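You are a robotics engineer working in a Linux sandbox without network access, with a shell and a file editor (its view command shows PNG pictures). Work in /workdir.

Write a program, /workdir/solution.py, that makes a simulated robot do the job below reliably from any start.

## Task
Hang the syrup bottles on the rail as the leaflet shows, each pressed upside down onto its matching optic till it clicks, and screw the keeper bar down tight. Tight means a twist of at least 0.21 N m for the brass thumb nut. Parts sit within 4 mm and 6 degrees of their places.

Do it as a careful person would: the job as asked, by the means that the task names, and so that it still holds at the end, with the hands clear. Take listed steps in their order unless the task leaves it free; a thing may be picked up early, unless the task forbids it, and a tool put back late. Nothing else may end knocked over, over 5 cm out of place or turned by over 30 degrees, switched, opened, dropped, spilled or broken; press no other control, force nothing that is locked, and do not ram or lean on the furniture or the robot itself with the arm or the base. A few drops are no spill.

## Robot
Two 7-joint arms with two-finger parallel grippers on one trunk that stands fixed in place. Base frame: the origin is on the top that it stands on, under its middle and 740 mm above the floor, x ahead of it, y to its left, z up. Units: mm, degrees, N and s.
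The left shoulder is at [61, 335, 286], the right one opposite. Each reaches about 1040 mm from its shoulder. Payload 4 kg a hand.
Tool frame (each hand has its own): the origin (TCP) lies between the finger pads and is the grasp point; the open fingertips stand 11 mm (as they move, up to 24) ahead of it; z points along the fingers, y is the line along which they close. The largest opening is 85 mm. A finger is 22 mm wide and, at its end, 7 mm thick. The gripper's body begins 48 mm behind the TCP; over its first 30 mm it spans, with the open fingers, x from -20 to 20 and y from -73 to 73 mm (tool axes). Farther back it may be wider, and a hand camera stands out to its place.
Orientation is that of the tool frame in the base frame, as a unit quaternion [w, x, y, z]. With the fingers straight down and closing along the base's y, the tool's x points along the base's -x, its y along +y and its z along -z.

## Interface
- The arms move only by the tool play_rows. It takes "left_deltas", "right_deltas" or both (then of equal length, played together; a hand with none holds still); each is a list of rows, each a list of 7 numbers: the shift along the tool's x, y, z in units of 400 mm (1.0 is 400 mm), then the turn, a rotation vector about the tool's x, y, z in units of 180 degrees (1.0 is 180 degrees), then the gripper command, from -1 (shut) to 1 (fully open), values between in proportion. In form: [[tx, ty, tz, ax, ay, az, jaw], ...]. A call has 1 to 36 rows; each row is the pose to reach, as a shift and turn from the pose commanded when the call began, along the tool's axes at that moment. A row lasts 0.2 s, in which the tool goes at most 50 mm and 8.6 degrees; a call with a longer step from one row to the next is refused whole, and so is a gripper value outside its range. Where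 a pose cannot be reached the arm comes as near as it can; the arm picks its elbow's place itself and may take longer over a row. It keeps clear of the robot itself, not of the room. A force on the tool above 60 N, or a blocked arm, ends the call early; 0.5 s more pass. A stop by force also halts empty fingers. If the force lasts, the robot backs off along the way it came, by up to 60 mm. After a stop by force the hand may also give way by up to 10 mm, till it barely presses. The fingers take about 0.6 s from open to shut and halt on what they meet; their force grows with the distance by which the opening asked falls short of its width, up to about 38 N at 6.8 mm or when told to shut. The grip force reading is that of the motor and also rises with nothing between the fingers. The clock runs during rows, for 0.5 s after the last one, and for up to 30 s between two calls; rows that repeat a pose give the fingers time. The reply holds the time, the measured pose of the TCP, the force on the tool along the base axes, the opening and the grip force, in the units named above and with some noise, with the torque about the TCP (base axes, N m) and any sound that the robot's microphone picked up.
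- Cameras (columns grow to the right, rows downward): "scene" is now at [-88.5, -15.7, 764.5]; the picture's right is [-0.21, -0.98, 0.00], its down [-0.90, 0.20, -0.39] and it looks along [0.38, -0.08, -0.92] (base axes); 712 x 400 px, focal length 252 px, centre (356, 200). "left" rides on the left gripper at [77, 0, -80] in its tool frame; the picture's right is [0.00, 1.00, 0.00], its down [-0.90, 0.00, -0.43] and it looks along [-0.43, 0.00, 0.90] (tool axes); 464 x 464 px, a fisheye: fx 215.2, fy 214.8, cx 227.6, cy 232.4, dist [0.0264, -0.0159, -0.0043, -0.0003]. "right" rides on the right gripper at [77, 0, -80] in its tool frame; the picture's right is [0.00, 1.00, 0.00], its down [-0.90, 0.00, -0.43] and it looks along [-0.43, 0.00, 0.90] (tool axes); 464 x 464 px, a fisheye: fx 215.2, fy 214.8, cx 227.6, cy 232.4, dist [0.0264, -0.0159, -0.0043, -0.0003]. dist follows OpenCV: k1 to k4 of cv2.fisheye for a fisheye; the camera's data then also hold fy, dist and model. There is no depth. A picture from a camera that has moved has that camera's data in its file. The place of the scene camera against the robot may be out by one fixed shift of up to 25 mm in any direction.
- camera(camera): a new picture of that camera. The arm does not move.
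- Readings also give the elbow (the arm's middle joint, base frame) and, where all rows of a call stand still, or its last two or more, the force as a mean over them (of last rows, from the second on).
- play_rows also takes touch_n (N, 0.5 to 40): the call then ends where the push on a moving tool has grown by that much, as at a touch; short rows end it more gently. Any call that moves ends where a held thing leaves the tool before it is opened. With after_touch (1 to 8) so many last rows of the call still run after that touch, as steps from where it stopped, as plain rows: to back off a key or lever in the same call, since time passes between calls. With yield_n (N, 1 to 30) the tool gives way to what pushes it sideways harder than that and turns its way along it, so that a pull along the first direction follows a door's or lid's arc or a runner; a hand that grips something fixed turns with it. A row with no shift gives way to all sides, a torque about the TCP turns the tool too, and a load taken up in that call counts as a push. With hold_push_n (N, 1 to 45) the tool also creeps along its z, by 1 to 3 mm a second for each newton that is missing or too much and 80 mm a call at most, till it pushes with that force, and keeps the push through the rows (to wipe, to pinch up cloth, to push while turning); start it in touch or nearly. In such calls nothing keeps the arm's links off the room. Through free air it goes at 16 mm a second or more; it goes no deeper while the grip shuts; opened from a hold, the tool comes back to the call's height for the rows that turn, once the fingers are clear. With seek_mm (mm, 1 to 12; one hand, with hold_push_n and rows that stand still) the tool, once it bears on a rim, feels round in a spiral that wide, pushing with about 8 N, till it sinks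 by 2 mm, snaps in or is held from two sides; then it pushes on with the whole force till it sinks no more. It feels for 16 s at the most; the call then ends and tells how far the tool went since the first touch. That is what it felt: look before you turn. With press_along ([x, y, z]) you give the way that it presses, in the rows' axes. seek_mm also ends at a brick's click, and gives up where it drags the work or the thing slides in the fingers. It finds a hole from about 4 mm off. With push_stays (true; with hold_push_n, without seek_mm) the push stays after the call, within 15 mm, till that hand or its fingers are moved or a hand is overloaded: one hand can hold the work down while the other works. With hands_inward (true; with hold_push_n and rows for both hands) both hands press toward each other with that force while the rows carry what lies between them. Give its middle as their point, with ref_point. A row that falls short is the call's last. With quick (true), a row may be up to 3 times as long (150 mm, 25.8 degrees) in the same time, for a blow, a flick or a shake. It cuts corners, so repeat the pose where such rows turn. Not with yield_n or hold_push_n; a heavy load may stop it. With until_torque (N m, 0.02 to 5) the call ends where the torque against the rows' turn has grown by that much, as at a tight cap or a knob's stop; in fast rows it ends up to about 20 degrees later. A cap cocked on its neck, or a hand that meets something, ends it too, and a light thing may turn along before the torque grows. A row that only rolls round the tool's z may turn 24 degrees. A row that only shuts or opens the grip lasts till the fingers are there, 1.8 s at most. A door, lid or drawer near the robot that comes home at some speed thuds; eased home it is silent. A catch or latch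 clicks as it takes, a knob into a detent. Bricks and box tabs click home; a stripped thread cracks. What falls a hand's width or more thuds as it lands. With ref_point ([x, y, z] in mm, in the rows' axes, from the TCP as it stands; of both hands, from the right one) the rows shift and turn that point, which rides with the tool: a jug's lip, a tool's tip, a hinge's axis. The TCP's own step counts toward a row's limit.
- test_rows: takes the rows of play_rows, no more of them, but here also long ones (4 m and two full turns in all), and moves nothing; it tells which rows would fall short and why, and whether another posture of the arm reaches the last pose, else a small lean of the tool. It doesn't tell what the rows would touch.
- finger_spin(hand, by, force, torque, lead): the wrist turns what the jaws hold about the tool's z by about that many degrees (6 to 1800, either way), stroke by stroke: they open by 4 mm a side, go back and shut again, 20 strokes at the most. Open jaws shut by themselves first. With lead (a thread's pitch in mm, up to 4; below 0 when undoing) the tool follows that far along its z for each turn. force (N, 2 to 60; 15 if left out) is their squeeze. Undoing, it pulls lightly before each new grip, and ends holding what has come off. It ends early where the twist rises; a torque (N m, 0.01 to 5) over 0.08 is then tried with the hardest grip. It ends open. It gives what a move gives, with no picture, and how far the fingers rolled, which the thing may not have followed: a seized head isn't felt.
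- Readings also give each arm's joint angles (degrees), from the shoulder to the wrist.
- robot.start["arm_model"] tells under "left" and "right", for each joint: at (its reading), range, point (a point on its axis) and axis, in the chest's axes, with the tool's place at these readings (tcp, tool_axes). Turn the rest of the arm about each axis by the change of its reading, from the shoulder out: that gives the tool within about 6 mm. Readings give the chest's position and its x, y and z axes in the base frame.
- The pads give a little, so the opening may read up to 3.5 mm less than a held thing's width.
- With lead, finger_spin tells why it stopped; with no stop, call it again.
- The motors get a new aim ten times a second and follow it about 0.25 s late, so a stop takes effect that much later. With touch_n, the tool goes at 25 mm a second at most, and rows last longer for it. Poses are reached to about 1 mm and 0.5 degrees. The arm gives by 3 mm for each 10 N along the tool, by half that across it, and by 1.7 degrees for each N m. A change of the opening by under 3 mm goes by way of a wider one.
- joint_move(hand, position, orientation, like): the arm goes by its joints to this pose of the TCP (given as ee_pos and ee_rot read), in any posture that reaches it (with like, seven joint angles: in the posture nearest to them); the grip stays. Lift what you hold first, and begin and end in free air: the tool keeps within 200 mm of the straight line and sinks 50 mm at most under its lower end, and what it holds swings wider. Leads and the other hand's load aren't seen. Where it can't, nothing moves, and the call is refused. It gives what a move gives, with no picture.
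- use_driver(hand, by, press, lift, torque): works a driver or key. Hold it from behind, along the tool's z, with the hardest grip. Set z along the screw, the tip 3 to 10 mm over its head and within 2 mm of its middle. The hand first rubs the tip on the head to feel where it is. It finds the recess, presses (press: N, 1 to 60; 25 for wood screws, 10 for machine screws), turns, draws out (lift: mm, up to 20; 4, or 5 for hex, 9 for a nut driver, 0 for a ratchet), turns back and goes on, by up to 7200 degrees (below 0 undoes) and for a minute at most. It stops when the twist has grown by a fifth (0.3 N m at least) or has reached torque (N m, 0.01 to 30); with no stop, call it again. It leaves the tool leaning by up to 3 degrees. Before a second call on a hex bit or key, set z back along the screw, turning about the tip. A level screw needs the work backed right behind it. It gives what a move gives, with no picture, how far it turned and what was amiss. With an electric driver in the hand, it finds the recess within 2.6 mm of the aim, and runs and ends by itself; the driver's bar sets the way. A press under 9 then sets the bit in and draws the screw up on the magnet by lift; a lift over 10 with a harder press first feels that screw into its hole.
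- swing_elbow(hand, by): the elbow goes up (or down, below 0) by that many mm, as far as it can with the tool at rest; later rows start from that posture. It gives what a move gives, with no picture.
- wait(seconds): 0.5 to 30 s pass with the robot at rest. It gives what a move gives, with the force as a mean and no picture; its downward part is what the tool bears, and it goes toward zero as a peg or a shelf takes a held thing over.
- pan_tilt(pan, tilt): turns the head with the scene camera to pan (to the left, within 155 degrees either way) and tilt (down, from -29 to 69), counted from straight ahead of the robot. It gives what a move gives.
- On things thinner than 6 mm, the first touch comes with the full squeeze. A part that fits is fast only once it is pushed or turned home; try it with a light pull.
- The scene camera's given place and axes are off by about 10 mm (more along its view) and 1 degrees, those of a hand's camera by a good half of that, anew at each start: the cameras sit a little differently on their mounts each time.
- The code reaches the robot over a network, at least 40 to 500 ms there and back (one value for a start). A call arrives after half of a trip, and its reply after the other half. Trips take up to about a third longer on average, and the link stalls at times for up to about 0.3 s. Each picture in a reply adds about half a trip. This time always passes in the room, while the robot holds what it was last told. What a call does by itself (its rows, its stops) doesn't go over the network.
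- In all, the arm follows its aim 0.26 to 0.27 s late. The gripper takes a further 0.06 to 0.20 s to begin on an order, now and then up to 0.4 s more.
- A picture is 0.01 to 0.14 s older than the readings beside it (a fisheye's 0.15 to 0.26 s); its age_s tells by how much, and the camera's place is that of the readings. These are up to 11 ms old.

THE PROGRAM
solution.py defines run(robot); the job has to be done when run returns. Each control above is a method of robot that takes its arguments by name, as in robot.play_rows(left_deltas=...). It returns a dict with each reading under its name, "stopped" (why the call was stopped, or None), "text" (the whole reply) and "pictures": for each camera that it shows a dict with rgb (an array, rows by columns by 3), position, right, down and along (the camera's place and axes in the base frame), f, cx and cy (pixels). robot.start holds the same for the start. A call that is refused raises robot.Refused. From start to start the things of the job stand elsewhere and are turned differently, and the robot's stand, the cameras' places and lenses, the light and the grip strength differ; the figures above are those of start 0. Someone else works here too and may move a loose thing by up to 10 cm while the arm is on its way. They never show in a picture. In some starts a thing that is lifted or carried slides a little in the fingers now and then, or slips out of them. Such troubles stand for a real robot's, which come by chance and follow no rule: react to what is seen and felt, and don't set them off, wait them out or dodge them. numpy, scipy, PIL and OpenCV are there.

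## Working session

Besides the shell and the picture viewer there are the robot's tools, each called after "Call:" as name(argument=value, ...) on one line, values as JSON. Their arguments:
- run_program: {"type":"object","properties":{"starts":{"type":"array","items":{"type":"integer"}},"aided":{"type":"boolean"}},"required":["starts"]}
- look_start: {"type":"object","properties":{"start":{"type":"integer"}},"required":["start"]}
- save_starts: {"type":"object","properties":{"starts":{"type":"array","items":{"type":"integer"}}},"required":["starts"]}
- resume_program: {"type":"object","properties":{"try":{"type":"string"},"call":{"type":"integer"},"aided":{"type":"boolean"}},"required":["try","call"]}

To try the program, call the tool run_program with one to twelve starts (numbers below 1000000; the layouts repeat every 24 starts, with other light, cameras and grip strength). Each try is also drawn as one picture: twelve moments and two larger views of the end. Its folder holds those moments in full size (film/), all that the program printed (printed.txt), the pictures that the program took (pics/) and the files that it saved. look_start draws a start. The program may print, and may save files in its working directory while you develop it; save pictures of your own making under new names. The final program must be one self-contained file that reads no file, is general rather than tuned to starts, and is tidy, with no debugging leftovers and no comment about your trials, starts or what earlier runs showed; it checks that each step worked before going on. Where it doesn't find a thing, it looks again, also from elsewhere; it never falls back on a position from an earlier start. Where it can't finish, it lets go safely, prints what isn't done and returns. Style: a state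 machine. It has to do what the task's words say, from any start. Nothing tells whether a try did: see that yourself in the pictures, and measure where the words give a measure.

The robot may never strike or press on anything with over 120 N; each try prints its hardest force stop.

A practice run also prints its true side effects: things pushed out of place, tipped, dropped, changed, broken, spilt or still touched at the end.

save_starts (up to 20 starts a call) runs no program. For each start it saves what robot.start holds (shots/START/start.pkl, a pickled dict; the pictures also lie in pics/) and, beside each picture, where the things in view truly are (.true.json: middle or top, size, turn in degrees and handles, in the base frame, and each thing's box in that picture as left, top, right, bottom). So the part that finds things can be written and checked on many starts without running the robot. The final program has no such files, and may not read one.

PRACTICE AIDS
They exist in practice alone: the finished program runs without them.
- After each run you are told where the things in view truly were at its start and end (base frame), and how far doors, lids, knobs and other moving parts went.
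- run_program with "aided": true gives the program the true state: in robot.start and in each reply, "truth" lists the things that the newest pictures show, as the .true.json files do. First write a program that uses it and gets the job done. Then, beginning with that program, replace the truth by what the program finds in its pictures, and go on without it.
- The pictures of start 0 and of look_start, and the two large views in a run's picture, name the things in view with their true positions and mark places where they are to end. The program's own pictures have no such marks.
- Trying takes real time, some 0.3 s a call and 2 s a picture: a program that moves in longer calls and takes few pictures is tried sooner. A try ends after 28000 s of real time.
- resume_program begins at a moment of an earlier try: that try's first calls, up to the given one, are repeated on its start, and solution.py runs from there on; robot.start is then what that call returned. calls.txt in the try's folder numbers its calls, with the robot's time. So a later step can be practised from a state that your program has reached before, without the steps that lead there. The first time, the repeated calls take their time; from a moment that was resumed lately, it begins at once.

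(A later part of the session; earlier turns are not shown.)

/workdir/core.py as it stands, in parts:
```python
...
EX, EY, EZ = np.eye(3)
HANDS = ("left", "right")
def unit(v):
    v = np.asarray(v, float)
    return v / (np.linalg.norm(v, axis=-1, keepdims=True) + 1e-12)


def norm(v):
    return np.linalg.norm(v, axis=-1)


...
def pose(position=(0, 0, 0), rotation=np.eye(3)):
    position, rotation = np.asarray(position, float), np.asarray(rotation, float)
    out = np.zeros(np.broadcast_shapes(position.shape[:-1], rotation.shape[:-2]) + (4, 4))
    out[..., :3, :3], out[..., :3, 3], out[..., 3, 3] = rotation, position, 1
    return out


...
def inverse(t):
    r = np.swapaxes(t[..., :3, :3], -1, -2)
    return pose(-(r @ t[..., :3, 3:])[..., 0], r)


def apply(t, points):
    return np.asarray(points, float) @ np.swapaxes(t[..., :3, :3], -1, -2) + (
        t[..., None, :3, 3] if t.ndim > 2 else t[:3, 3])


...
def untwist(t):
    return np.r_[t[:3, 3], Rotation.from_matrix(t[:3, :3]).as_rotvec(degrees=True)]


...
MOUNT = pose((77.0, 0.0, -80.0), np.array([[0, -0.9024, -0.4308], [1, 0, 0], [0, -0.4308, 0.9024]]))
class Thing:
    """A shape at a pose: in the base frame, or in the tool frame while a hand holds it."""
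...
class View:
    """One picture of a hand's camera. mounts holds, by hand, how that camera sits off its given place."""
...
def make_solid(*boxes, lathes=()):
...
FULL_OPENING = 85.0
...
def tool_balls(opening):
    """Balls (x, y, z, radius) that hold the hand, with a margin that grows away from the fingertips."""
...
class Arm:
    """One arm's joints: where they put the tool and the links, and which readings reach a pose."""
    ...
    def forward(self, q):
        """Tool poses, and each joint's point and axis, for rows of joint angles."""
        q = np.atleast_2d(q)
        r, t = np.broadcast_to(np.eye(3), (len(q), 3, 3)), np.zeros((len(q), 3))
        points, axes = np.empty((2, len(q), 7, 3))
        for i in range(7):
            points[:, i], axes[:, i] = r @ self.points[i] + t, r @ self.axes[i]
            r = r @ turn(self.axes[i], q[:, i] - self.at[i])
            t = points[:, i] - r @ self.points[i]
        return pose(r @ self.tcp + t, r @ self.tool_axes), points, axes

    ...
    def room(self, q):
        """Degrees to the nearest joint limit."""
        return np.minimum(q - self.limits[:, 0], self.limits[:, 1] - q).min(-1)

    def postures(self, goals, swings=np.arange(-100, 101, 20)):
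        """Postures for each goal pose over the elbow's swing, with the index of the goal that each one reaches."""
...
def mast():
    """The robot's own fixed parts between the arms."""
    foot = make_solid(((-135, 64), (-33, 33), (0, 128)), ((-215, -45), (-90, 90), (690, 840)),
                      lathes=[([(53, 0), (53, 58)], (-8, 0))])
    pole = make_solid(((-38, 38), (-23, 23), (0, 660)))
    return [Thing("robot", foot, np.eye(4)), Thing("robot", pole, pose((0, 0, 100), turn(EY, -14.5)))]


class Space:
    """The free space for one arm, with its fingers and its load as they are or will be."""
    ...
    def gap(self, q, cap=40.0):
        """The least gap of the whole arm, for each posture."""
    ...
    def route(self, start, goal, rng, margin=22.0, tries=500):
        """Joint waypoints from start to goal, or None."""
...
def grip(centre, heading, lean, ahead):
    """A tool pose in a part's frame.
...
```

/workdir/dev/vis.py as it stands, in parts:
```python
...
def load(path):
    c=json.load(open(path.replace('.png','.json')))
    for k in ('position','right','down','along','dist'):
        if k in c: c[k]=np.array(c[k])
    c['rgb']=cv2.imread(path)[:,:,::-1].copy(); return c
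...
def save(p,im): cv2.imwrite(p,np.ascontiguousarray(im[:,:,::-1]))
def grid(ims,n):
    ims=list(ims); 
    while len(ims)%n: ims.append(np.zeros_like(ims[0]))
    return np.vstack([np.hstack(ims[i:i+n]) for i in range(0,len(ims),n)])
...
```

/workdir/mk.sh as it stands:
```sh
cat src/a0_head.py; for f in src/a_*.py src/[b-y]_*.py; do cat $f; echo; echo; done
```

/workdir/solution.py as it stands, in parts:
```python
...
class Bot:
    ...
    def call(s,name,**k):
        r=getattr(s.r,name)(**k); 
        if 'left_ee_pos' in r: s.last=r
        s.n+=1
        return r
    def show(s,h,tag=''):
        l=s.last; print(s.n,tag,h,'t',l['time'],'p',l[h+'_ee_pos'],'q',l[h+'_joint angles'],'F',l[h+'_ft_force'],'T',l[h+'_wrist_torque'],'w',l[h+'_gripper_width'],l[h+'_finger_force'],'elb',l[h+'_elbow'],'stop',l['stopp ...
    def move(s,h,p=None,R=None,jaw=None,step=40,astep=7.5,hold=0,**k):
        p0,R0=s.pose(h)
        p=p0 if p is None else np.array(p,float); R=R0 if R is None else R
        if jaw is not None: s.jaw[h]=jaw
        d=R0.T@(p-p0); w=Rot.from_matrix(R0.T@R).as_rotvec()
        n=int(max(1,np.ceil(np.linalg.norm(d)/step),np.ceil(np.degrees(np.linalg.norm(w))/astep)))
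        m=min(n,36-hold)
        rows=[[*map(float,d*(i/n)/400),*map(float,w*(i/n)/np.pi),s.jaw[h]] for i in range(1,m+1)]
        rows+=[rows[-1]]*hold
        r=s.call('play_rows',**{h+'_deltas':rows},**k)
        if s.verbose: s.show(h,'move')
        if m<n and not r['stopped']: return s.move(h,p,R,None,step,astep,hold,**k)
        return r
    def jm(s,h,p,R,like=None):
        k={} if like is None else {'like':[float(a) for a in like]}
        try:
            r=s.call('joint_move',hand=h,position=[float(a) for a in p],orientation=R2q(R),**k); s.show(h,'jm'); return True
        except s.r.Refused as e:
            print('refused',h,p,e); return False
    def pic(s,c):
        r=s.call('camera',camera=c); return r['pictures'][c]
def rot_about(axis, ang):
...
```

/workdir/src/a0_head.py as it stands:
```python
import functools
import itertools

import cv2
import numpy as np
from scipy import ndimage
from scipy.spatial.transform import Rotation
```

View /workdir/v/a.png

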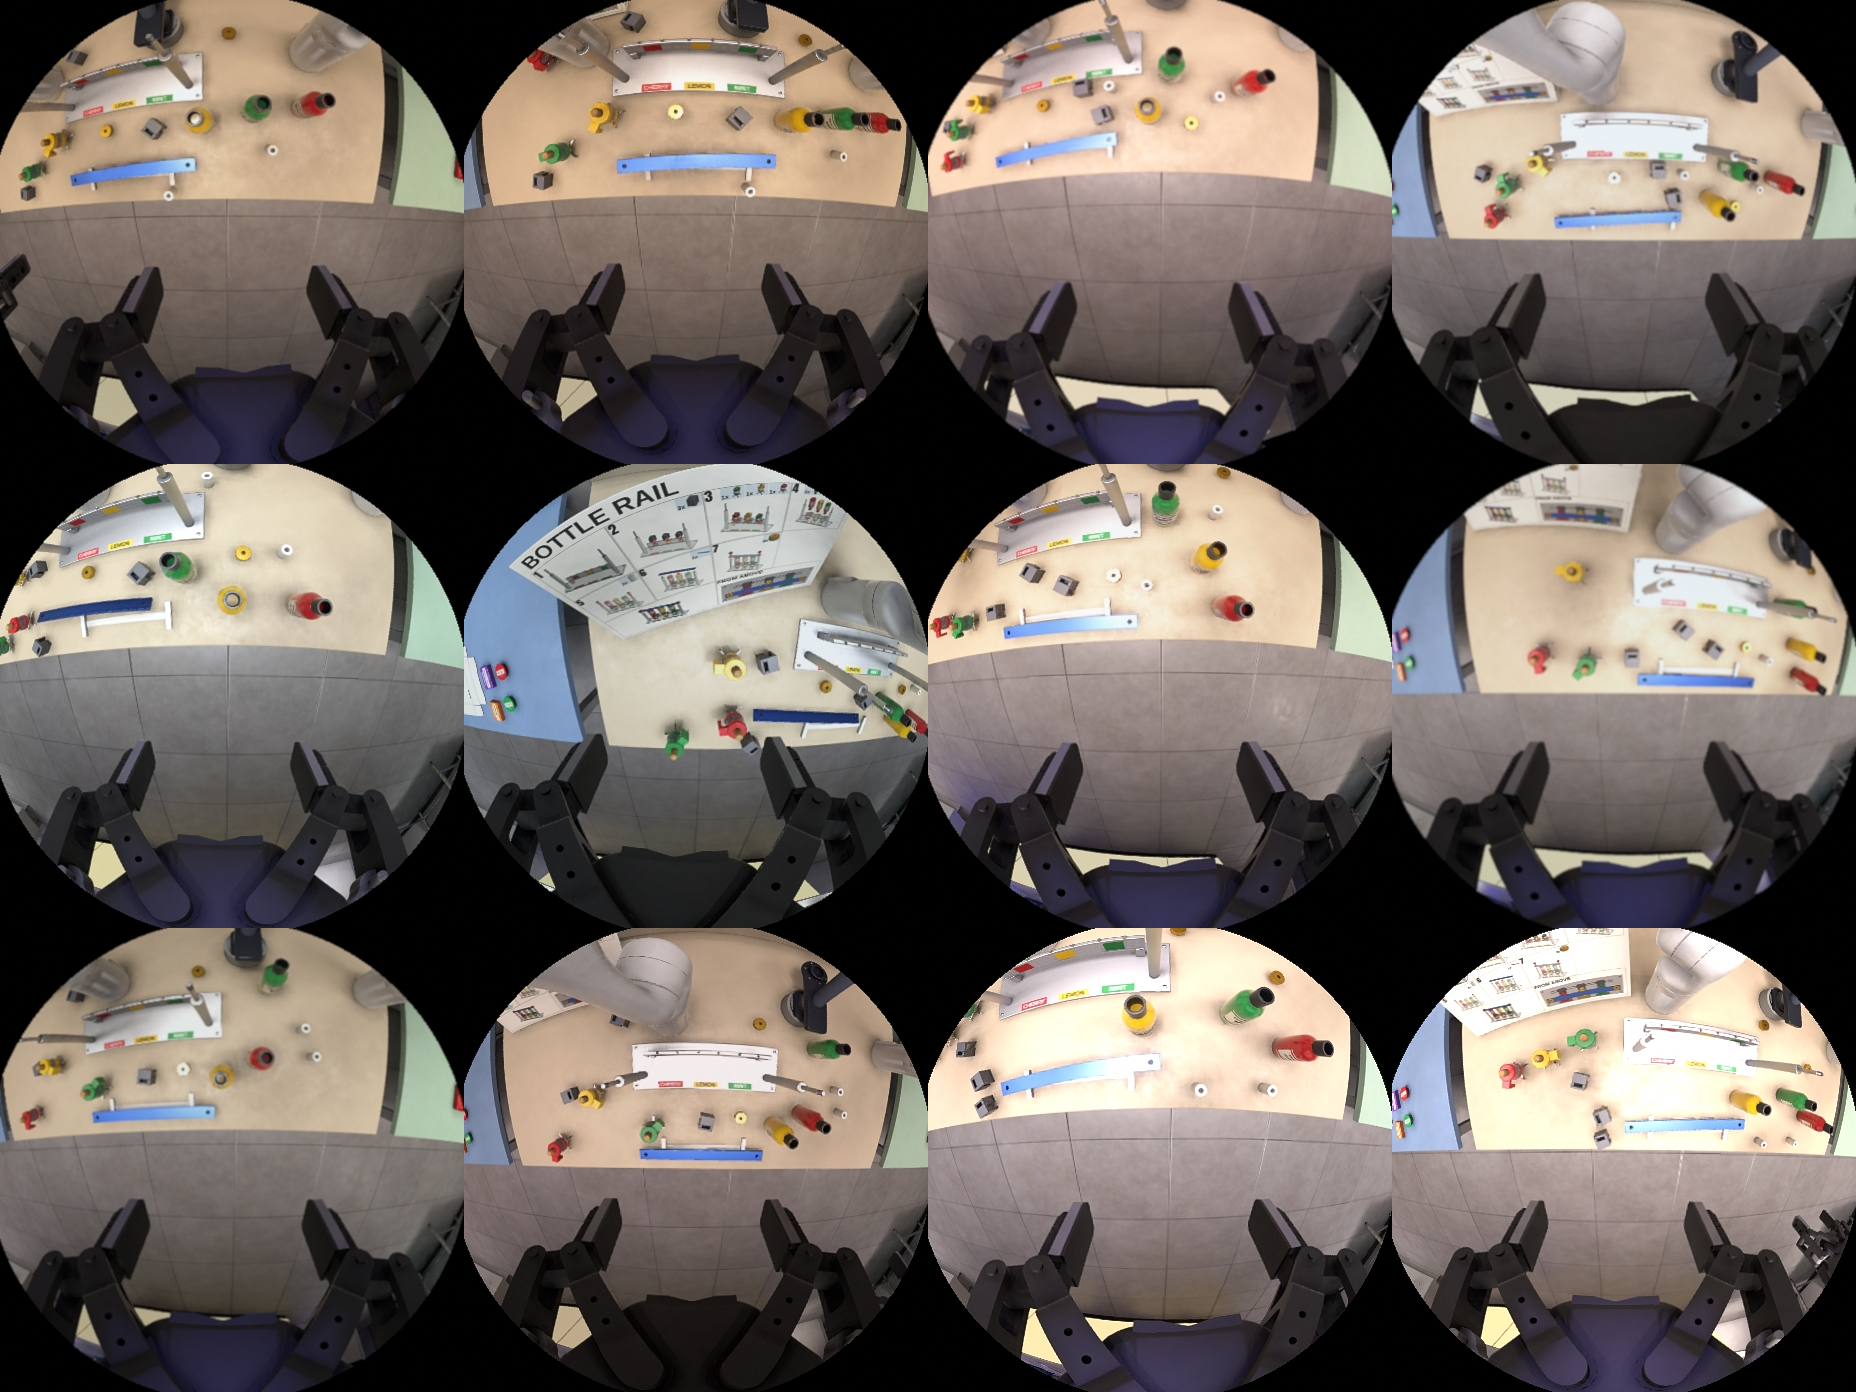

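View /workdir/v/b.png

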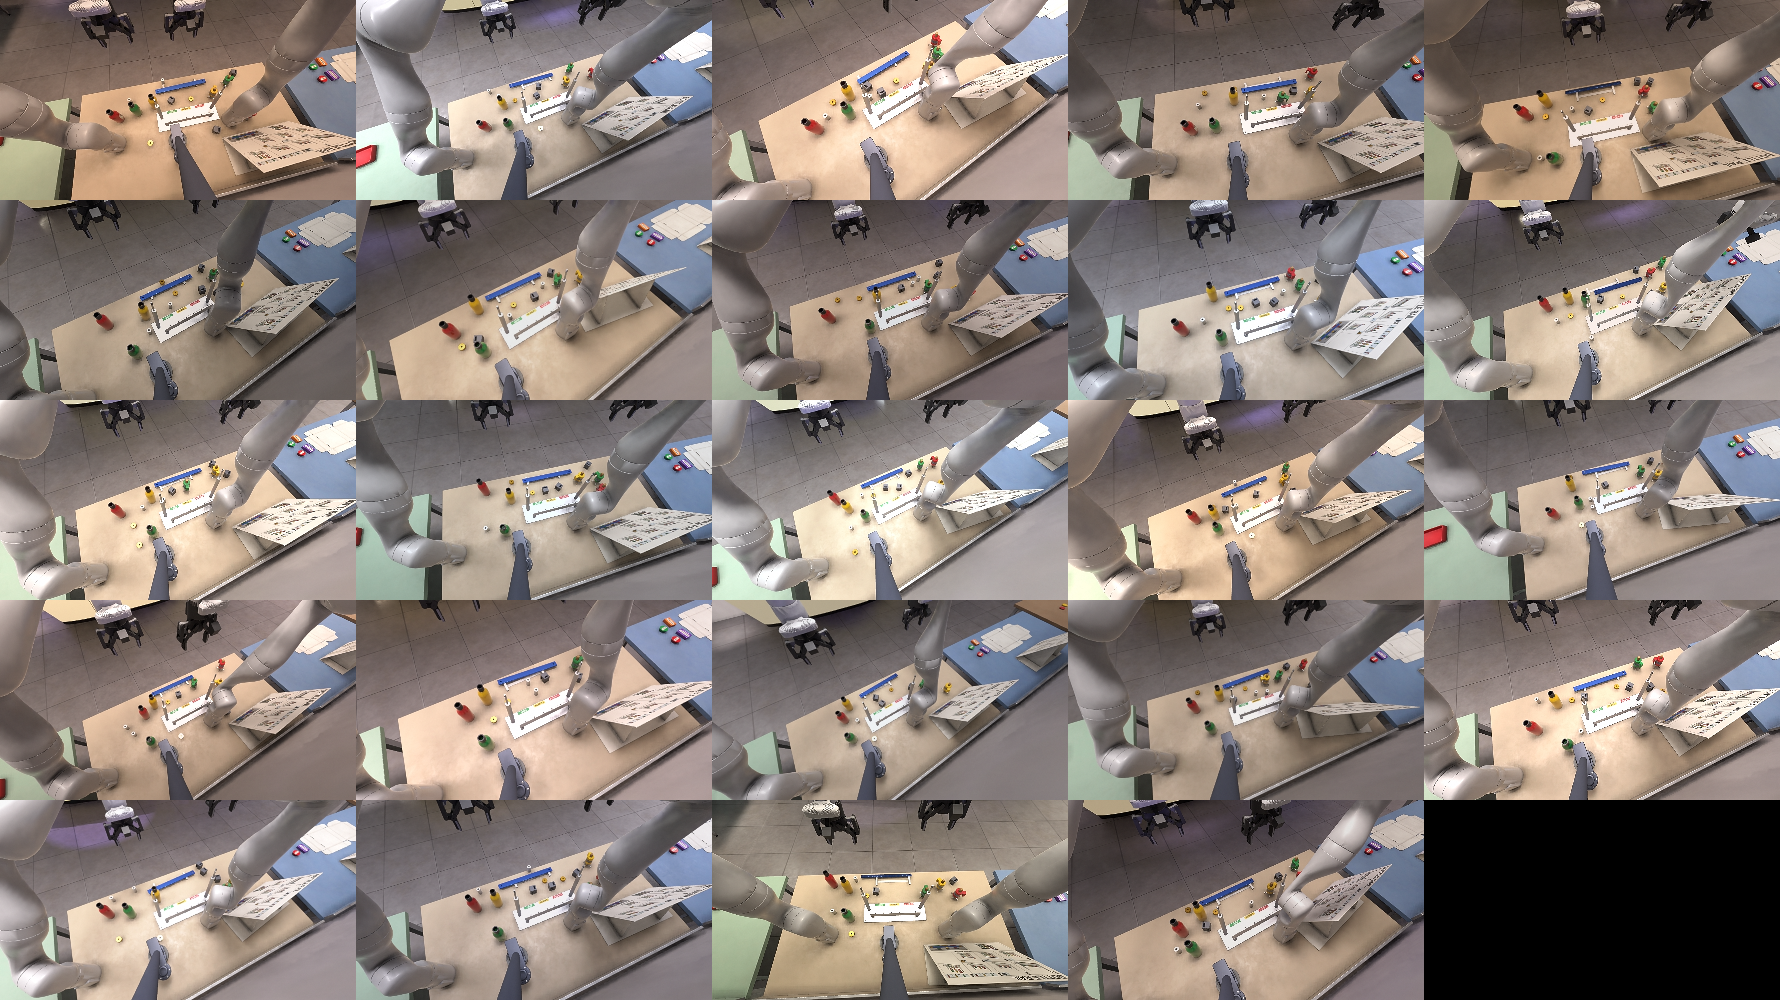

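```bash
cd /workdir; export OMP_NUM_THREADS=1; cat > src/m_rig.py <<'EOF'
class Setback(Exception):
    """A step did not work out; the job takes stock and tries again."""


class Hand:
    """One arm with its gripper and camera: what it reads, and the calls that move it."""

    def __init__(self, name, rig):
        self.name, self.rig, self.arm = name, rig, Arm(name, rig.robot.start)
        self.opening = FULL_OPENING
        self.bias = np.zeros(3)

    def read(self, what):
        return np.array(self.rig.now[f"{self.name}_{what}"], float)

    @property
    def joints(self):
        return self.read("joint angles")

    @property
    def width(self):
        return float(self.read("gripper_width"))

    @property
    def force(self):
        return self.read("mean force" if f"{self.name}_mean force" in self.rig.now else "ft_force")

    @property
    def tool(self):
        return pose(self.read("ee_pos") + self.bias, Rotation.from_quat(np.roll(self.read("ee_rot"), -1)).as_matrix())

    def balls(self, q=None):
        """Balls (x, y, z, radius) that hold the whole arm."""
        tool, links = self.arm.links(self.joints if q is None else q)
        own = tool_balls(self.opening)
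        return np.vstack([np.column_stack([links[0], self.arm.LINK_RADII]),
                          np.column_stack([apply(tool[0], own[:, :3]), own[:, 3]]),
                          [(*self.arm.shoulder[:2], z, 54) for z in (30, 90, 150, 210)]])

    def picture(self):
        self.rig.call("wait", seconds=0.5)
        view = View(self.rig.call("camera", camera=self.name)["pictures"][self.name], self.name, self.rig.mounts)
        self.bias = view.tool[:3, 3] - self.read("ee_pos")
        return view

    def step(self, change, pace=25.0, rest=0, **options):
        """Move straight by change (a pose in the tool's frame), pace mm a row. Returns why it stopped, if it did."""
        way = untwist(change)
        count = int(np.clip(max(norm(way[:3]) / pace, norm(way[3:]) / min(7.0, pace / 2)) + 1, 1, 36 - rest))
        shares = np.r_[np.arange(1, count + 1) / count, np.ones(rest)]
        rows = [[*(s * way / np.repeat([400, 180], 3)).tolist(), self.opening / 42.5 - 1] for s in shares]
        return self.rig.call("play_rows", **{f"{self.name}_deltas": rows}, **options)["stopped"]

    def shift(self, by, **options):
        return self.step(pose(np.asarray(by, float) @ self.tool[:3, :3]), **options)

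    def move(self, goal, start=None, **options):
        """Move through free air to a pose."""
        stopped = self.step(inverse(self.tool if start is None else start) @ goal, **options)
        if stopped:
            raise Setback(f"the {self.name} hand was stopped: {stopped}")

    def open_to(self, opening):
        self.opening = float(np.clip(opening, 0, FULL_OPENING))
        self.step(np.eye(4), rest=1)

    def swing(self, goal, depth=0):
        """Go straight through joint space, in stretches short enough to leave the arm no choice."""
        start = self.joints
        count = int((np.abs(goal - start) / [45, 35, 45, 45, 60, 45, 100]).max()) + 1
        for i in range(1, count + 1):
            q = start + (goal - start) * i / count
            tool = self.arm.forward(q)[0][0]
            try:
                reply = self.rig.call("joint_move", hand=self.name, position=tool[:3, 3].tolist(), like=q.tolist(),
                                      orientation=np.roll(Rotation.from_matrix(tool[:3, :3]).as_quat(), 1).tolist())
            except self.rig.robot.Refused as refusal:
                if depth == 2:
                    raise Setback(f"the {self.name} arm found no way: {refusal}") from refusal
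                self.swing((self.joints + q) / 2, depth + 1)
                self.swing(q, depth + 1)
                continue
            if reply["stopped"]:
                raise Setback(f"the {self.name} arm was stopped: {reply['stopped']}")


class Rig:
    """The robot, with its newest readings."""

    def __init__(self, robot):
        self.robot, self.now = robot, robot.start
        self.mounts = {name: np.eye(4) for name in HANDS}
        self.hands = [Hand(name, self) for name in HANDS]

    def call(self, control, **arguments):
        reply = getattr(self.robot, control)(**arguments)
        if "left_ee_pos" in reply:
            self.now = reply
        return reply

    def other(self, hand):
        return self.hands[hand is self.hands[0]]
EOF
cat > dev/e6.py <<'EOF'
def gaze(eye, target, up):
    along = unit(np.subtract(target, eye)); right = unit(np.cross(along, up))
    return pose(eye, np.column_stack([right, np.cross(along, right), along])) @ inverse(MOUNT)
SURVEY=[("right",(420,-300,440),(380,-300,0),-EX),("right",(380,-620,440),(330,-620,0),-EX),("right",(240,-600,450),(180,-570,0),EY),
        ("left",(400,-60,440),(370,-80,0),-EX),("left",(380,230,440),(370,230,0),-EX),("left",(220,90,440),(160,60,0),-EY)]
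PARK={'left':np.array([-45,5,0,85,0,90,0.]),'right':np.array([-50,5,0,85,0,90,0.])}
def run(robot):
    import time,pickle
    rig=Rig(robot); rng=np.random.default_rng(0)
    unknown=[Thing('unknown',make_solid(((-400,520),(-900,450),(0,255))),np.eye(4))]+mast()
    H=dict(zip(HANDS,rig.hands)); log=[]
    def go(h,q):
        sp=Space(h.arm,unknown,rig.other(h).balls(),-200,85)
        path=sp.route(h.joints,q,rng)
        if path is None: print('no route'); return False
        for p in path[1:]: h.swing(p)
        print(h.name,len(path),'err',np.abs(h.joints-q).max().round(1),q.round(),rig.now['time'])
        return True
    go(H['left'],np.array([-10,5,0,85,0,90,H['left'].joints[6]]))
    for i,(n,eye,tg,up) in enumerate(SURVEY):
        h=H[n]; sp=Space(h.arm,unknown,rig.other(h).balls(),-200,85)
        q,_=h.arm.postures(gaze(eye,tg,up)[None]); ok=(h.arm.room(q)>8)&(sp.gap(q)>15); q=q[ok]
        if not len(q): print('no posture',i); continue
        q=q[(np.abs(q-h.joints)*[1,1,1,1,.6,.6,.3]).sum(1).argmin()]
        if go(h,q): h.picture(); log.append({k:rig.now[k] for k in ('left_joint angles','right_joint angles','left_gripper_width','right_gripper_width')})
        if i==2: go(h,np.r_[PARK['right'][:6],h.joints[6]])
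    pickle.dump(log,open('survey.pkl','wb'))
EOF
sh mk.sh > core.py; cat core.py dev/e6.py > solution.py
cat > dev/fake.py <<'EOF'
from core import *
import pickle
class Fake:
    class Refused(Exception): pass
    def __init__(s,n):
        s.start=pickle.load(open(f'/workdir/shots/{n}/start.pkl','rb')); s.now=dict(s.start); s.arms={h:Arm(h,s.start) for h in HANDS}; s.calls=0
    def set(s,h,q):
        t=s.arms[h].forward(q)[0][0]; s.now=dict(s.now); s.calls+=1
        s.now[h+'_joint angles']=list(q); s.now[h+'_ee_pos']=list(t[:3,3]); s.now[h+'_ee_rot']=list(np.roll(Rotation.from_matrix(t[:3,:3]).as_quat(),1)); s.now['stopped']=None
        return s.now
    def joint_move(s,hand,position,orientation,like): return s.set(hand,np.array(like))
    def wait(s,seconds): return s.now
    def camera(s,camera): return s.start
EOF
python -c "
from dev.fake import Fake
import solution,time
for s in (0,9,15):
    t=time.time(); f=Fake(s); solution.run(f); print(f.calls,time.time()-t)
"; rm survey.pkl
```

```text
left 2 err 0.0 [-10.   5.   0.  85.   0.  90. 146.] 0.0
no posture 0
no posture 1
no posture 2Traceback (most recent call last):
  File "<string>", line 5, in <module>
    t=time.time(); f=Fake(s); solution.run(f); print(f.calls,time.time()-t)
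                              ~~~~~~~~~~~~^^^
  File "/workdir/solution.py", line 865, in run
    q,_=h.arm.postures(gaze(eye,tg,up)[None]); ok=(h.arm.room(q)>8)&(sp.gap(q)>15); q=q[ok]
                                                                     ~~~~~~^^^
  File "/workdir/solution.py", line 591, in gap
    gap = np.minimum(self.hand_gap(tools, cap), self._gaps(links[:, 2:], radii[2:], cap))
                     ~~~~~~~~~~~~~^^^^^^^^^^^^
  File "/workdir/solution.py", line 585, in hand_gap
    return np.minimum(self._gaps(centres, radii, cap), self._column_gaps(centres, radii))
                      ~~~~~~~~~~^^^^^^^^^^^^^^^^^^^^^
  File "/workdir/solution.py", line 575, in _gaps
    return np.minimum(gap.reshape(len(centres), -1).min(1), cap)
                      ~~~~~~~~~~~^^^^^^^^^^^^^^^^^^
ValueError: cannot reshape array of size 0 into shape (0,newaxis)
rm: cannot remove 'survey.pkl': No such file or directory
```

```bash
cd /workdir; export OMP_NUM_THREADS=1; python -c "
from dev.fake import *
import solution as S
np.set_printoptions(suppress=True,precision=0,linewidth=160)
f=Fake(0); rig=Rig(f); print(rig.hands[0].arm.limits.T, rig.hands[1].arm.limits.T)
unknown=[Thing('unknown',make_solid(((-400,520),(-900,450),(0,255))),np.eye(4))]+mast()
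for n,e,t,u in S.SURVEY:
    h=rig.hands[HANDS.index(n)]; G=S.gaze(e,t,u); print(n,G[:3,3],G[:3,2]*100)
    q,_=h.arm.postures(G[None]); sp=Space(h.arm,unknown,rig.other(h).balls(),-200,85)
    if len(q): print(np.column_stack([q,h.arm.room(q),sp.gap(q)])[::2])
"
```

```text
[[-175. -126. -175.    2. -175. -117. -175.]
 [ 175.  126.  175.  145.  175.  117.  175.]] [[-175. -126. -175.    2. -175. -117. -175.]
 [ 175.  126.  175.  145.  175.  117.  175.]]
right [ 445. -300.  332.] [-51.   0. -86.]
[[  19.   35.   31.   64.  -12.  115. -170.    2.   32.]
 [-164.  -36. -149.   63.  -11.  116. -168.    1.   31.]
 [  19.   35.   31.   64.  168. -115.   10.    2.   32.]
 [-164.  -36. -149.   63.  169. -116.   12.    1.   31.]]
right [ 403. -620.  331.] [-53.   0. -85.]
[[  -4.   52.   74.   54.  -21.  116. -114.    1.   18.]
 [ -18.   41.   27.   54.    4.  113. -136.    4.   28.]
 [ 172.  -53. -107.   51.  -21.  117. -112.    0.   17.]
 [ 159.  -42. -153.   52.    5.  113. -133.    4.   27.]
 [  -9.   45.   52.   54.  172. -113.   55.    3.   24.]
 [ 172.  -53. -107.   51.  159. -117.   67.    0.   17.]]
right [ 226. -628.  343.] [-12.  49. -86.]
[[ -44.   28.   36.   75.  -15.  112.  168.    5.   37.]
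 [ -87.   30.  -36.   73.    4.  110.  139.    7.   36.]
 [-102.   48.  -83.   73.   24.  116.  110.    1.   22.]
 [  90.  -29.  144.   75.    5.  109.  142.    8.   37.]
 [  74.  -47.   96.   76.   23.  115.  112.    2.   23.]
 [ -44.   28.   36.   75.  165. -112.  -12.    5.   37.]
 [ -98.   38.  -63.   73. -166. -112.  -56.    5.   31.]
 [ 145.  -37. -117.   73.  157. -118.    4.   -1.   31.]
 [  78.  -37.  116.   76. -166. -111.  -53.    6.   32.]]
left [428. -65. 333.] [-49.  -4. -87.]
left [413. 230. 334.] [-45.   0. -89.]
[[ -23.   49.  -82.   71.   27.  114.  127.    3.   22.]
 [  -8.   31.  -35.   71.    6.  107.  154.   10.   35.]
 [  45.   36.   63.   74.  -25.  114. -165.    3.   31.]
 [ 157.  -38.  118.   74.   17.  109.  143.    8.   31.]
 [-139.  -38. -118.   71.  -25.  115. -162.    2.   30.]
 [ -19.   39.  -61.   71. -163. -110.  -40.    7.   30.]
 [  11.   27.    0.   72.  175. -107.  -12.    0.   37.]
 [  45.   36.   63.   73.  155. -114.   15.    3.   31.]
 [ 157.  -38.  118.   74. -163. -109.  -38.    8.   31.]
 [-151.  -30. -145.   71.  165. -110.    5.    7.   35.]]
left [205. 118. 334.] [-12. -49. -86.]
[[ -36.   59. -139.  121.   38.   76.  -20.   24.   12.]
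 [ -65.   39. -129.  121.   12.   61.   20.   24.   30.]
 [-114.   18. -142.  121.  -20.   66.   65.   24.   40.]
 [ 124.   29.  142.  123.  -42.  100.  112.   17.    5.]
 [ 141.  -59.   37.  123.   36.   77.  -21.   22.   11.]
 [ 112.  -40.   46.  123.   12.   61.   17.   22.   29.]
 [  66.  -20.   32.  123.  -19.   64.   60.   22.   40.]
 [ -30.  -18.  -32.  121.  -39.   84.   95.   24.   40.]
 [ -77.  -38.  -46.  121.  -45.  111.  124.    6.   17.]
 [ -65.   39. -129.  121. -168.  -61. -161.    7.   30.]
 [ 150.   20.  153.  123.  142.  -88.  -81.   22.   40.]
 [ 107.   39.  140.  123.  137. -113.  -55.    4.   23.]
 [ 112.  -40.   46.  123. -168.  -61. -163.    7.   29.]
 [  18.  -15.    0.  122.  148.  -73. -101.   23.   40.]
 [ -58.  -27.  -45.  121.  136.  -97.  -71.   20.   15.]]
```

```bash
cd /workdir; export OMP_NUM_THREADS=1; python - <<'EOF'
import re
s=open('dev/e6.py').read()
s=s[s.index('PARK='):]
s='''SURVEY=[("right",(350,-290,335),180),("right",(330,-620,335),180),("right",(210,-570,340),90),
        ("left",(350,-70,335),180),("left",(320,210,335),180),("left",(200,90,340),-90)]
'''+s.replace("for i,(n,eye,tg,up) in","for i,(n,p,hd) in").replace("gaze(eye,tg,up)","grip(p,hd,0,0)")
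open('dev/e6.py','w').write(s)
s=open('src/f_plan.py').read()
s=s.replace("gap.reshape(len(centres), -1).min(1)","gap.reshape(centres.shape[:2]).min(1)")
open('src/f_plan.py','w').write(s)
EOF
sh mk.sh > core.py; cat core.py dev/e6.py > solution.py
python -c "
from dev.fake import Fake
import solution,time
for s in range(24):
    t=time.time(); f=Fake(s); solution.run(f); print(f.calls,time.time()-t)
" | awk 'NR<20 || /no|^[0-9]/'; rm survey.pkl
```

```text
left 2 err 0.0 [-10.   5.   0.  85.   0.  90. 146.] 0.0
right 2 err 0.0 [-78.  11. -97. 102.  11.  80. 159.] 0.0
right 2 err 0.0 [ -47.   12.    0.   88.   -0.   80. -133.] 0.0
right 2 err 0.0 [-58.  -4.   0. 104.   0.  80. 148.] 0.0
right 2 err 0.0 [-50.   5.   0.  85.   0.  90. 140.] 0.0
left 2 err 0.0 [ 54.  25.   0.  69.  -0.  86. 126.] 0.0
left 2 err 0.0 [ 25.  -3.   0. 104.   0.  79. 155.] 0.0
left 2 err 0.0 [ 60.  -4.   0. 105.   0.  80.  30.] 0.0
16 0.24424529075622559
left 2 err 0.0 [-10.   5.   0.  85.   0.  90. 134.] 0.0
right 2 err 0.0 [ -96.  -24.  -72.  102.  -23.   86. -153.] 0.0
right 2 err 0.0 [ -47.   12.    0.   88.   -0.   80. -133.] 0.0
right 2 err 0.0 [-58.  -4.   0. 104.   0.  80. 148.] 0.0
right 2 err 0.0 [ -50.    5.    0.   85.    0.   90. -153.] 0.0
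left 2 err 0.0 [ 54.  25.   0.  69.  -0.  86. 126.] 0.0
left 2 err 0.0 [ 25.  -3.   0. 104.   0.  79. 155.] 0.0
left 2 err 0.0 [ 60.  -4.   0. 105.   0.  80.  31.] 0.0
16 0.20430541038513184
left 2 err 0.0 [-10.   5.   0.  85.   0.  90. 138.] 0.0
17 0.21713852882385254
16 0.1443920135498047
17 0.14213991165161133
14 0.11940240859985352
17 0.11504697799682617
16 0.1083216667175293
15 0.11968016624450684
15 0.14235615730285645
16 0.14196014404296875
14 0.14983654022216797
15 0.11654210090637207
16 0.16765236854553223
15 0.13956212997436523
17 0.11749935150146484
15 0.12377119064331055
14 0.12509512901306152
16 0.12673377990722656
14 0.09926509857177734
16 0.09584999084472656
15 0.09287881851196289
15 0.08808398246765137
19 0.100006103515625
```

Call:
run_program(starts=[24,33,39,44], aided=true)

```text
start 24: the program ran to its end; ended at 71 s after 30 calls; force stops 0; side effects: none; picture: runs/009_start24/film.png
truly, at the start (base frame, mm): rail bracket middle [246.0, -11.0, 21.0], turned 49.0 degrees; red optic middle [61.0, -439.0, 52.0], turned -72.0 degrees; rail bracket middle [359.0, -473.0, 21.0], turned -17.0 degrees; yellow optic middle [238.0, -279.0, 52.0], turned -122.0 degrees; rail bracket middle [11.0, -229.0, 21.0], turned -31.0 degrees; green optic middle [297.0, -400.0, 52.0], turned -175.0 degrees; spacer sleeve middle [396.0, 17.0, 23.0], turned -89.0 degrees; spacer sleeve middle [298.0, 242.0, 23.0], turned -108.0 degrees; keeper bar middle [339.0, -95.0, 16.0], turned 92.0 degrees; red syrup bottle middle [197.0, 312.0, 75.0], turned -127.0 degrees; yellow syrup bottle middle [240.0, 95.0, 75.0], turned -71.0 degrees; green syrup bottle middle [216.0, 202.0, 75.0], turned -112.0 degrees; brass thumb nut middle [21.0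, 151.0, 9.0], turned 150.0 degrees; brass thumb nut middle [234.0, -138.0, 9.0], turned 43.0 degrees
truly, at the end (base frame, mm): rail bracket middle [246.0, -11.0, 21.0], turned 49.0 degrees; red optic middle [61.0, -439.0, 52.0], turned -72.0 degrees; rail bracket middle [359.0, -473.0, 21.0], turned -17.0 degrees; yellow optic middle [238.0, -279.0, 52.0], turned -122.0 degrees; rail bracket middle [11.0, -229.0, 21.0], turned -31.0 degrees; green optic middle [297.0, -400.0, 52.0], turned -175.0 degrees; spacer sleeve middle [396.0, 17.0, 23.0], turned -89.0 degrees; spacer sleeve middle [298.0, 242.0, 23.0], turned -108.0 degrees; keeper bar middle [339.0, -95.0, 16.0], turned 92.0 degrees; red syrup bottle middle [197.0, 312.0, 75.0], turned -127.0 degrees; yellow syrup bottle middle [240.0, 95.0, 75.0], turned -71.0 degrees; green syrup bottle middle [216.0, 202.0, 75.0], turned -112.0 degrees; brass thumb nut middle [21.0, 151.0, 9.0], turned 150.0 degrees; brass thumb nut middle [234.0, -138.0, 9.0], turned 43.0 degrees
left 2 err 2.5 [-10.   5.   0.  85.   0.  90. 153.] 4.7
right 2 err 4.4 [-78.  11. -97. 102.  11.  80. 159.] 11.5
right 2 err 6.1 [ -87.   20.  -56.   87.   16.   82. -149.] 31.1
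right 2 err 1.7 [-58.  -4.   0. 104.   0.  80. 148.] 49.6
right 2 err 4.8 [-50.   5.   0.  85.   0.  90. 148.] 52.4
left 2 err 0.3 [ 54.  25.   0.  68.  -0.  86. 126.] 57.0
left 2 err 5.3 [ 25.  -3.   0. 104.   0.  79. 155.] 60.6
left 2 err 2.7 [ 60.  -4.   0. 105.   0.  80.  31.] 69.7

start 33: the program ran to its end; ended at 49 s after 27 calls; force stops 0; side effects: none; picture: runs/009_start33/film.png
truly, at the start (base frame, mm): rail bracket middle [220.0, -499.0, 21.0], turned 19.0 degrees; red optic middle [357.0, -569.0, 52.0], turned -170.0 degrees; rail bracket middle [435.0, -508.0, 21.0], turned 137.0 degrees; yellow optic middle [221.0, -587.0, 52.0], turned -178.0 degrees; rail bracket middle [306.0, -183.0, 21.0], turned 43.0 degrees; green optic middle [403.0, -690.0, 52.0], turned 50.0 degrees; spacer sleeve middle [96.0, -49.0, 23.0], turned -178.0 degrees; spacer sleeve middle [266.0, 104.0, 23.0], turned -59.0 degrees; keeper bar middle [364.0, -338.0, 12.0], turned 87.0 degrees; red syrup bottle middle [374.0, 139.0, 75.0], turned -117.0 degrees; yellow syrup bottle middle [372.0, 0.0, 75.0], turned -56.0 degrees; green syrup bottle middle [311.0, -91.0, 75.0], turned -61.0 degrees; brass thumb nut middle [276.0, -324.0, 9.0], turned 165.0 degrees; brass thumb nut middle [273.0, 24.0, 9.0], turned 113.0 degrees
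truly, at the end (base frame, mm): rail bracket middle [220.0, -499.0, 21.0], turned 19.0 degrees; red optic middle [357.0, -569.0, 52.0], turned -170.0 degrees; rail bracket middle [435.0, -508.0, 21.0], turned 137.0 degrees; yellow optic middle [221.0, -587.0, 52.0], turned -178.0 degrees; rail bracket middle [306.0, -183.0, 21.0], turned 43.0 degrees; green optic middle [403.0, -690.0, 52.0], turned 50.0 degrees; spacer sleeve middle [96.0, -49.0, 23.0], turned -178.0 degrees; spacer sleeve middle [266.0, 104.0, 23.0], turned -59.0 degrees; keeper bar middle [364.0, -338.0, 12.0], turned 87.0 degrees; red syrup bottle middle [374.0, 139.0, 75.0], turned -117.0 degrees; yellow syrup bottle middle [372.0, 0.0, 75.0], turned -56.0 degrees; green syrup bottle middle [311.0, -91.0, 75.0], turned -61.0 degrees; brass thumb nut middle [276.0, -324.0, 9.0], turned 165.0 degrees; brass thumb nut middle [273.0, 24.0, 9.0], turned 113.0 degrees; leaflet middle [19.0, -638.0, 133.0], turned 109.0 degrees
left 2 err 2.7 [-10.   5.   0.  85.   0.  90. 140.] 4.2
right 2 err 3.3 [  91.   25.  116.  105.  -22.   87. -152.] 7.0
right 2 err 3.1 [  88.  -17.  124.   89.   14.   81. -145.] 12.5
right 2 err 1.6 [  16.   37.  123.  105.  -30.   96. -160.] 19.1
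right 2 err 3.7 [ -50.    5.    0.   85.    0.   90. -159.] 28.9
left 2 err 1.2 [ 54.  25.   0.  69.  -0.  86. 126.] 33.8
left 2 err 4.3 [ 25.  -3.   0. 104.   0.  79. 155.] 38.0
left 2 err 4.7 [ 60.  -4.   0. 105.   0.  80.  31.] 47.7

start 39: the program ran to its end; ended at 65 s after 28 calls; force stops 0; side effects: none; picture: runs/009_start39/film.png
truly, at the start (base frame, mm): rail bracket middle [238.0, -604.0, 21.0], turned -165.0 degrees; red optic middle [384.0, -658.0, 52.0], turned -103.0 degrees; rail bracket middle [321.0, -237.0, 21.0], turned 79.0 degrees; yellow optic middle [248.0, -521.0, 52.0], turned -34.0 degrees; rail bracket middle [53.0, -449.0, 21.0], turned -17.0 degrees; green optic middle [333.0, -370.0, 52.0], turned 41.0 degrees; spacer sleeve middle [209.0, 133.0, 23.0], turned -33.0 degrees; spacer sleeve middle [273.0, 162.0, 23.0], turned 160.0 degrees; keeper bar middle [417.0, -245.0, 16.0], turned 90.0 degrees; red syrup bottle middle [289.0, 27.0, 75.0], turned -78.0 degrees; yellow syrup bottle middle [328.0, -53.0, 75.0], turned -113.0 degrees; green syrup bottle middle [104.0, 54.0, 75.0], turned -59.0 degrees; brass thumb nut middle [62.0, -110.0, 9.0], turned -157.0 degrees; brass thumb nut middle [310.0, -146.0, 9.0], turned 80.0 degrees
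truly, at the end (base frame, mm): rail bracket middle [238.0, -604.0, 21.0], turned -165.0 degrees; red optic middle [384.0, -658.0, 52.0], turned -103.0 degrees; rail bracket middle [321.0, -237.0, 21.0], turned 79.0 degrees; yellow optic middle [248.0, -521.0, 52.0], turned -34.0 degrees; rail bracket middle [53.0, -449.0, 21.0], turned -17.0 degrees; green optic middle [333.0, -370.0, 52.0], turned 41.0 degrees; spacer sleeve middle [209.0, 133.0, 23.0], turned -33.0 degrees; spacer sleeve middle [273.0, 162.0, 23.0], turned 160.0 degrees; keeper bar middle [417.0, -245.0, 16.0], turned 90.0 degrees; red syrup bottle middle [289.0, 27.0, 75.0], turned -78.0 degrees; yellow syrup bottle middle [328.0, -53.0, 75.0], turned -113.0 degrees; green syrup bottle middle [104.0, 54.0, 75.0], turned -59.0 degrees; brass thumb nut middle [62.0, -110.0, 9.0], turned -157.0 degrees; brass thumb nut middle [310.0, -146.0, 9.0], turned 80.0 degrees
left 2 err 1.8 [-10.   5.   0.  85.   0.  90. 126.] 4.9
right 2 err 1.5 [ -96.  -24.  -72.  102.  -23.   86. -153.] 12.4
right 2 err 5.7 [ -87.   20.  -56.   87.   16.   82. -149.] 18.7
right 2 err 1.4 [-58.  -4.   0. 104.   0.  80. 148.] 38.8
right 2 err 4.5 [-50.   5.   0.  85.   0.  90. 148.] 42.8
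left 2 err 0.5 [ 54.  25.   0.  69.  -0.  86. 126.] 47.8
left 2 err 5.1 [ 25.  -3.   0. 104.   0.  79. 155.] 52.4
left 2 err 3.1 [ 60.  -4.   0. 105.   0.  80.  31.] 62.9

start 44: the program ran to its end; ended at 64 s after 27 calls; force stops 0; side effects: none; picture: runs/009_start44/film.png
truly, at the start (base frame, mm): rail bracket middle [369.0, -476.0, 21.0], turned 20.0 degrees; red optic middle [251.0, -696.0, 52.0], turned -103.0 degrees; rail bracket middle [279.0, -528.0, 21.0], turned 75.0 degrees; yellow optic middle [218.0, -600.0, 52.0], turned 10.0 degrees; rail bracket middle [431.0, -476.0, 21.0], turned -69.0 degrees; green optic middle [182.0, -516.0, 52.0], turned -173.0 degrees; spacer sleeve middle [427.0, -5.0, 23.0], turned 170.0 degrees; spacer sleeve middle [417.0, 137.0, 23.0], turned 86.0 degrees; keeper bar middle [388.0, -247.0, 16.0], turned 94.0 degrees; red syrup bottle middle [327.0, 176.0, 75.0], turned -82.0 degrees; yellow syrup bottle middle [305.0, -108.0, 75.0], turned -58.0 degrees; green syrup bottle middle [274.0, 61.0, 75.0], turned -72.0 degrees; brass thumb nut middle [167.0, 165.0, 9.0], turned -60.0 degrees; brass thumb nut middle [79.0, -38.0, 9.0], turned -156.0 degrees
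truly, at the end (base frame, mm): rail bracket middle [369.0, -476.0, 21.0], turned 20.0 degrees; red optic middle [251.0, -696.0, 52.0], turned -103.0 degrees; rail bracket middle [279.0, -528.0, 21.0], turned 75.0 degrees; yellow optic middle [218.0, -600.0, 52.0], turned 10.0 degrees; rail bracket middle [431.0, -476.0, 21.0], turned -69.0 degrees; green optic middle [182.0, -516.0, 52.0], turned -173.0 degrees; spacer sleeve middle [427.0, -5.0, 23.0], turned 170.0 degrees; spacer sleeve middle [417.0, 137.0, 23.0], turned 86.0 degrees; keeper bar middle [388.0, -247.0, 16.0], turned 94.0 degrees; red syrup bottle middle [327.0, 176.0, 75.0], turned -82.0 degrees; yellow syrup bottle middle [305.0, -108.0, 75.0], turned -58.0 degrees; green syrup bottle middle [274.0, 61.0, 75.0], turned -72.0 degrees; brass thumb nut middle [167.0, 165.0, 9.0], turned -60.0 degrees; brass thumb nut middle [79.0, -38.0, 9.0], turned -156.0 degrees; leaflet middle [0.0, -631.0, 133.0], turned 99.0 degrees
left 2 err 3.6 [-10.   5.   0.  85.   0.  90. 137.] 5.2
right 2 err 1.2 [ -96.  -24.  -72.  102.  -23.   86. -153.] 9.8
right 2 err 4.0 [ -87.   20.  -56.   87.   16.   82. -149.] 16.3
right 2 err 1.3 [-58.  -4.   0. 104.   0.  80. 148.] 36.8
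right 2 err 4.5 [-50.   5.   0.  85.   0.  90. 148.] 40.9
left 2 err 0.2 [ 54.  25.   0.  69.  -0.  86. 126.] 46.1
left 2 err 5.5 [ 25.  -3.   0. 104.   0.  79. 155.] 51.0
left 2 err 3.5 [ 60.  -4.   0. 105.   0.  80.  31.] 61.9
```

```bash
cd /workdir; ls runs; ls runs/009*/ runs/009*/pics
```

```text
001_start1
004_start9
005_start22
006_start22
007_start22
008_start3
009_start24
009_start33
009_start39
009_start44
runs/009_start24/:
calls.txt
film
film.png
pics
printed.txt
solution.py
survey.pkl

runs/009_start24/pics:
000_left.json
000_left.png
000_right.json
000_right.png
000_scene.json
000_scene.png
009_right.json
009_right.png
017_right.json
017_right.png
025_right.json
025_right.png
031_left.json
031_left.png
035_left.json
035_left.png
040_left.json
040_left.png

runs/009_start33/:
calls.txt
film
film.png
pics
printed.txt
solution.py
survey.pkl

runs/009_start33/pics:
000_left.json
000_left.png
000_right.json
000_right.png
000_scene.json
000_scene.png
006_right.json
006_right.png
011_right.json
011_right.png
016_right.json
016_right.png
025_left.json
025_left.png
029_left.json
029_left.png
035_left.json
035_left.png

runs/009_start39/:
calls.txt
film
film.png
pics
printed.txt
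solution.py
survey.pkl

runs/009_start39/pics:
000_left.json
000_left.png
000_right.json
000_right.png
000_scene.json
000_scene.png
009_right.json
009_right.png
014_right.json
014_right.png
022_right.json
022_right.png
028_left.json
028_left.png
032_left.json
032_left.png
038_left.json
038_left.png

runs/009_start44/:
calls.txt
film
film.png
pics
printed.txt
solution.py
survey.pkl

runs/009_start44/pics:
000_left.json
000_left.png
000_right.json
000_right.png
000_scene.json
000_scene.png
008_right.json
008_right.png
013_right.json
013_right.png
021_right.json
021_right.png
027_left.json
027_left.png
031_left.json
031_left.png
037_left.json
037_left.png
```

```bash
cd /workdir; cat runs/009_start24/calls.txt | tr '\n' ';'; export OMP_NUM_THREADS=1; python -c "
import dev.vis as V,glob,pickle
ims=[V.load(p)['rgb'] for s in (24,39) for p in sorted(glob.glob(f'runs/009_start{s}/pics/*t.png'))[2:]]
V.save('v/a.png',V.grid(ims,4))"
```

```text
1 2.1 s joint_move;2 4.7 s joint_move;3 7.0 s joint_move;4 9.3 s joint_move;5 11.5 s joint_move;6 12.5 s wait;7 12.6 s camera;8 17.4 s joint_move;9 21.9 s joint_move;10 26.5 s joint_move;11 31.1 s joint_move;12 32.2 s wait;13 32.2 s camera;14 38.1 s joint_move;15 43.9 s joint_move;16 49.6 s joint_move;17 50.7 s wait;18 50.7 s camera;19 52.4 s joint_move;20 54.6 s joint_move;21 57.0 s joint_move;22 58.1 s wait;23 58.2 s camera;24 60.6 s joint_move;25 61.7 s wait;26 61.8 s camera;27 65.8 s joint_move;28 69.7 s joint_move;29 70.8 s wait;30 70.9 s camera;
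```

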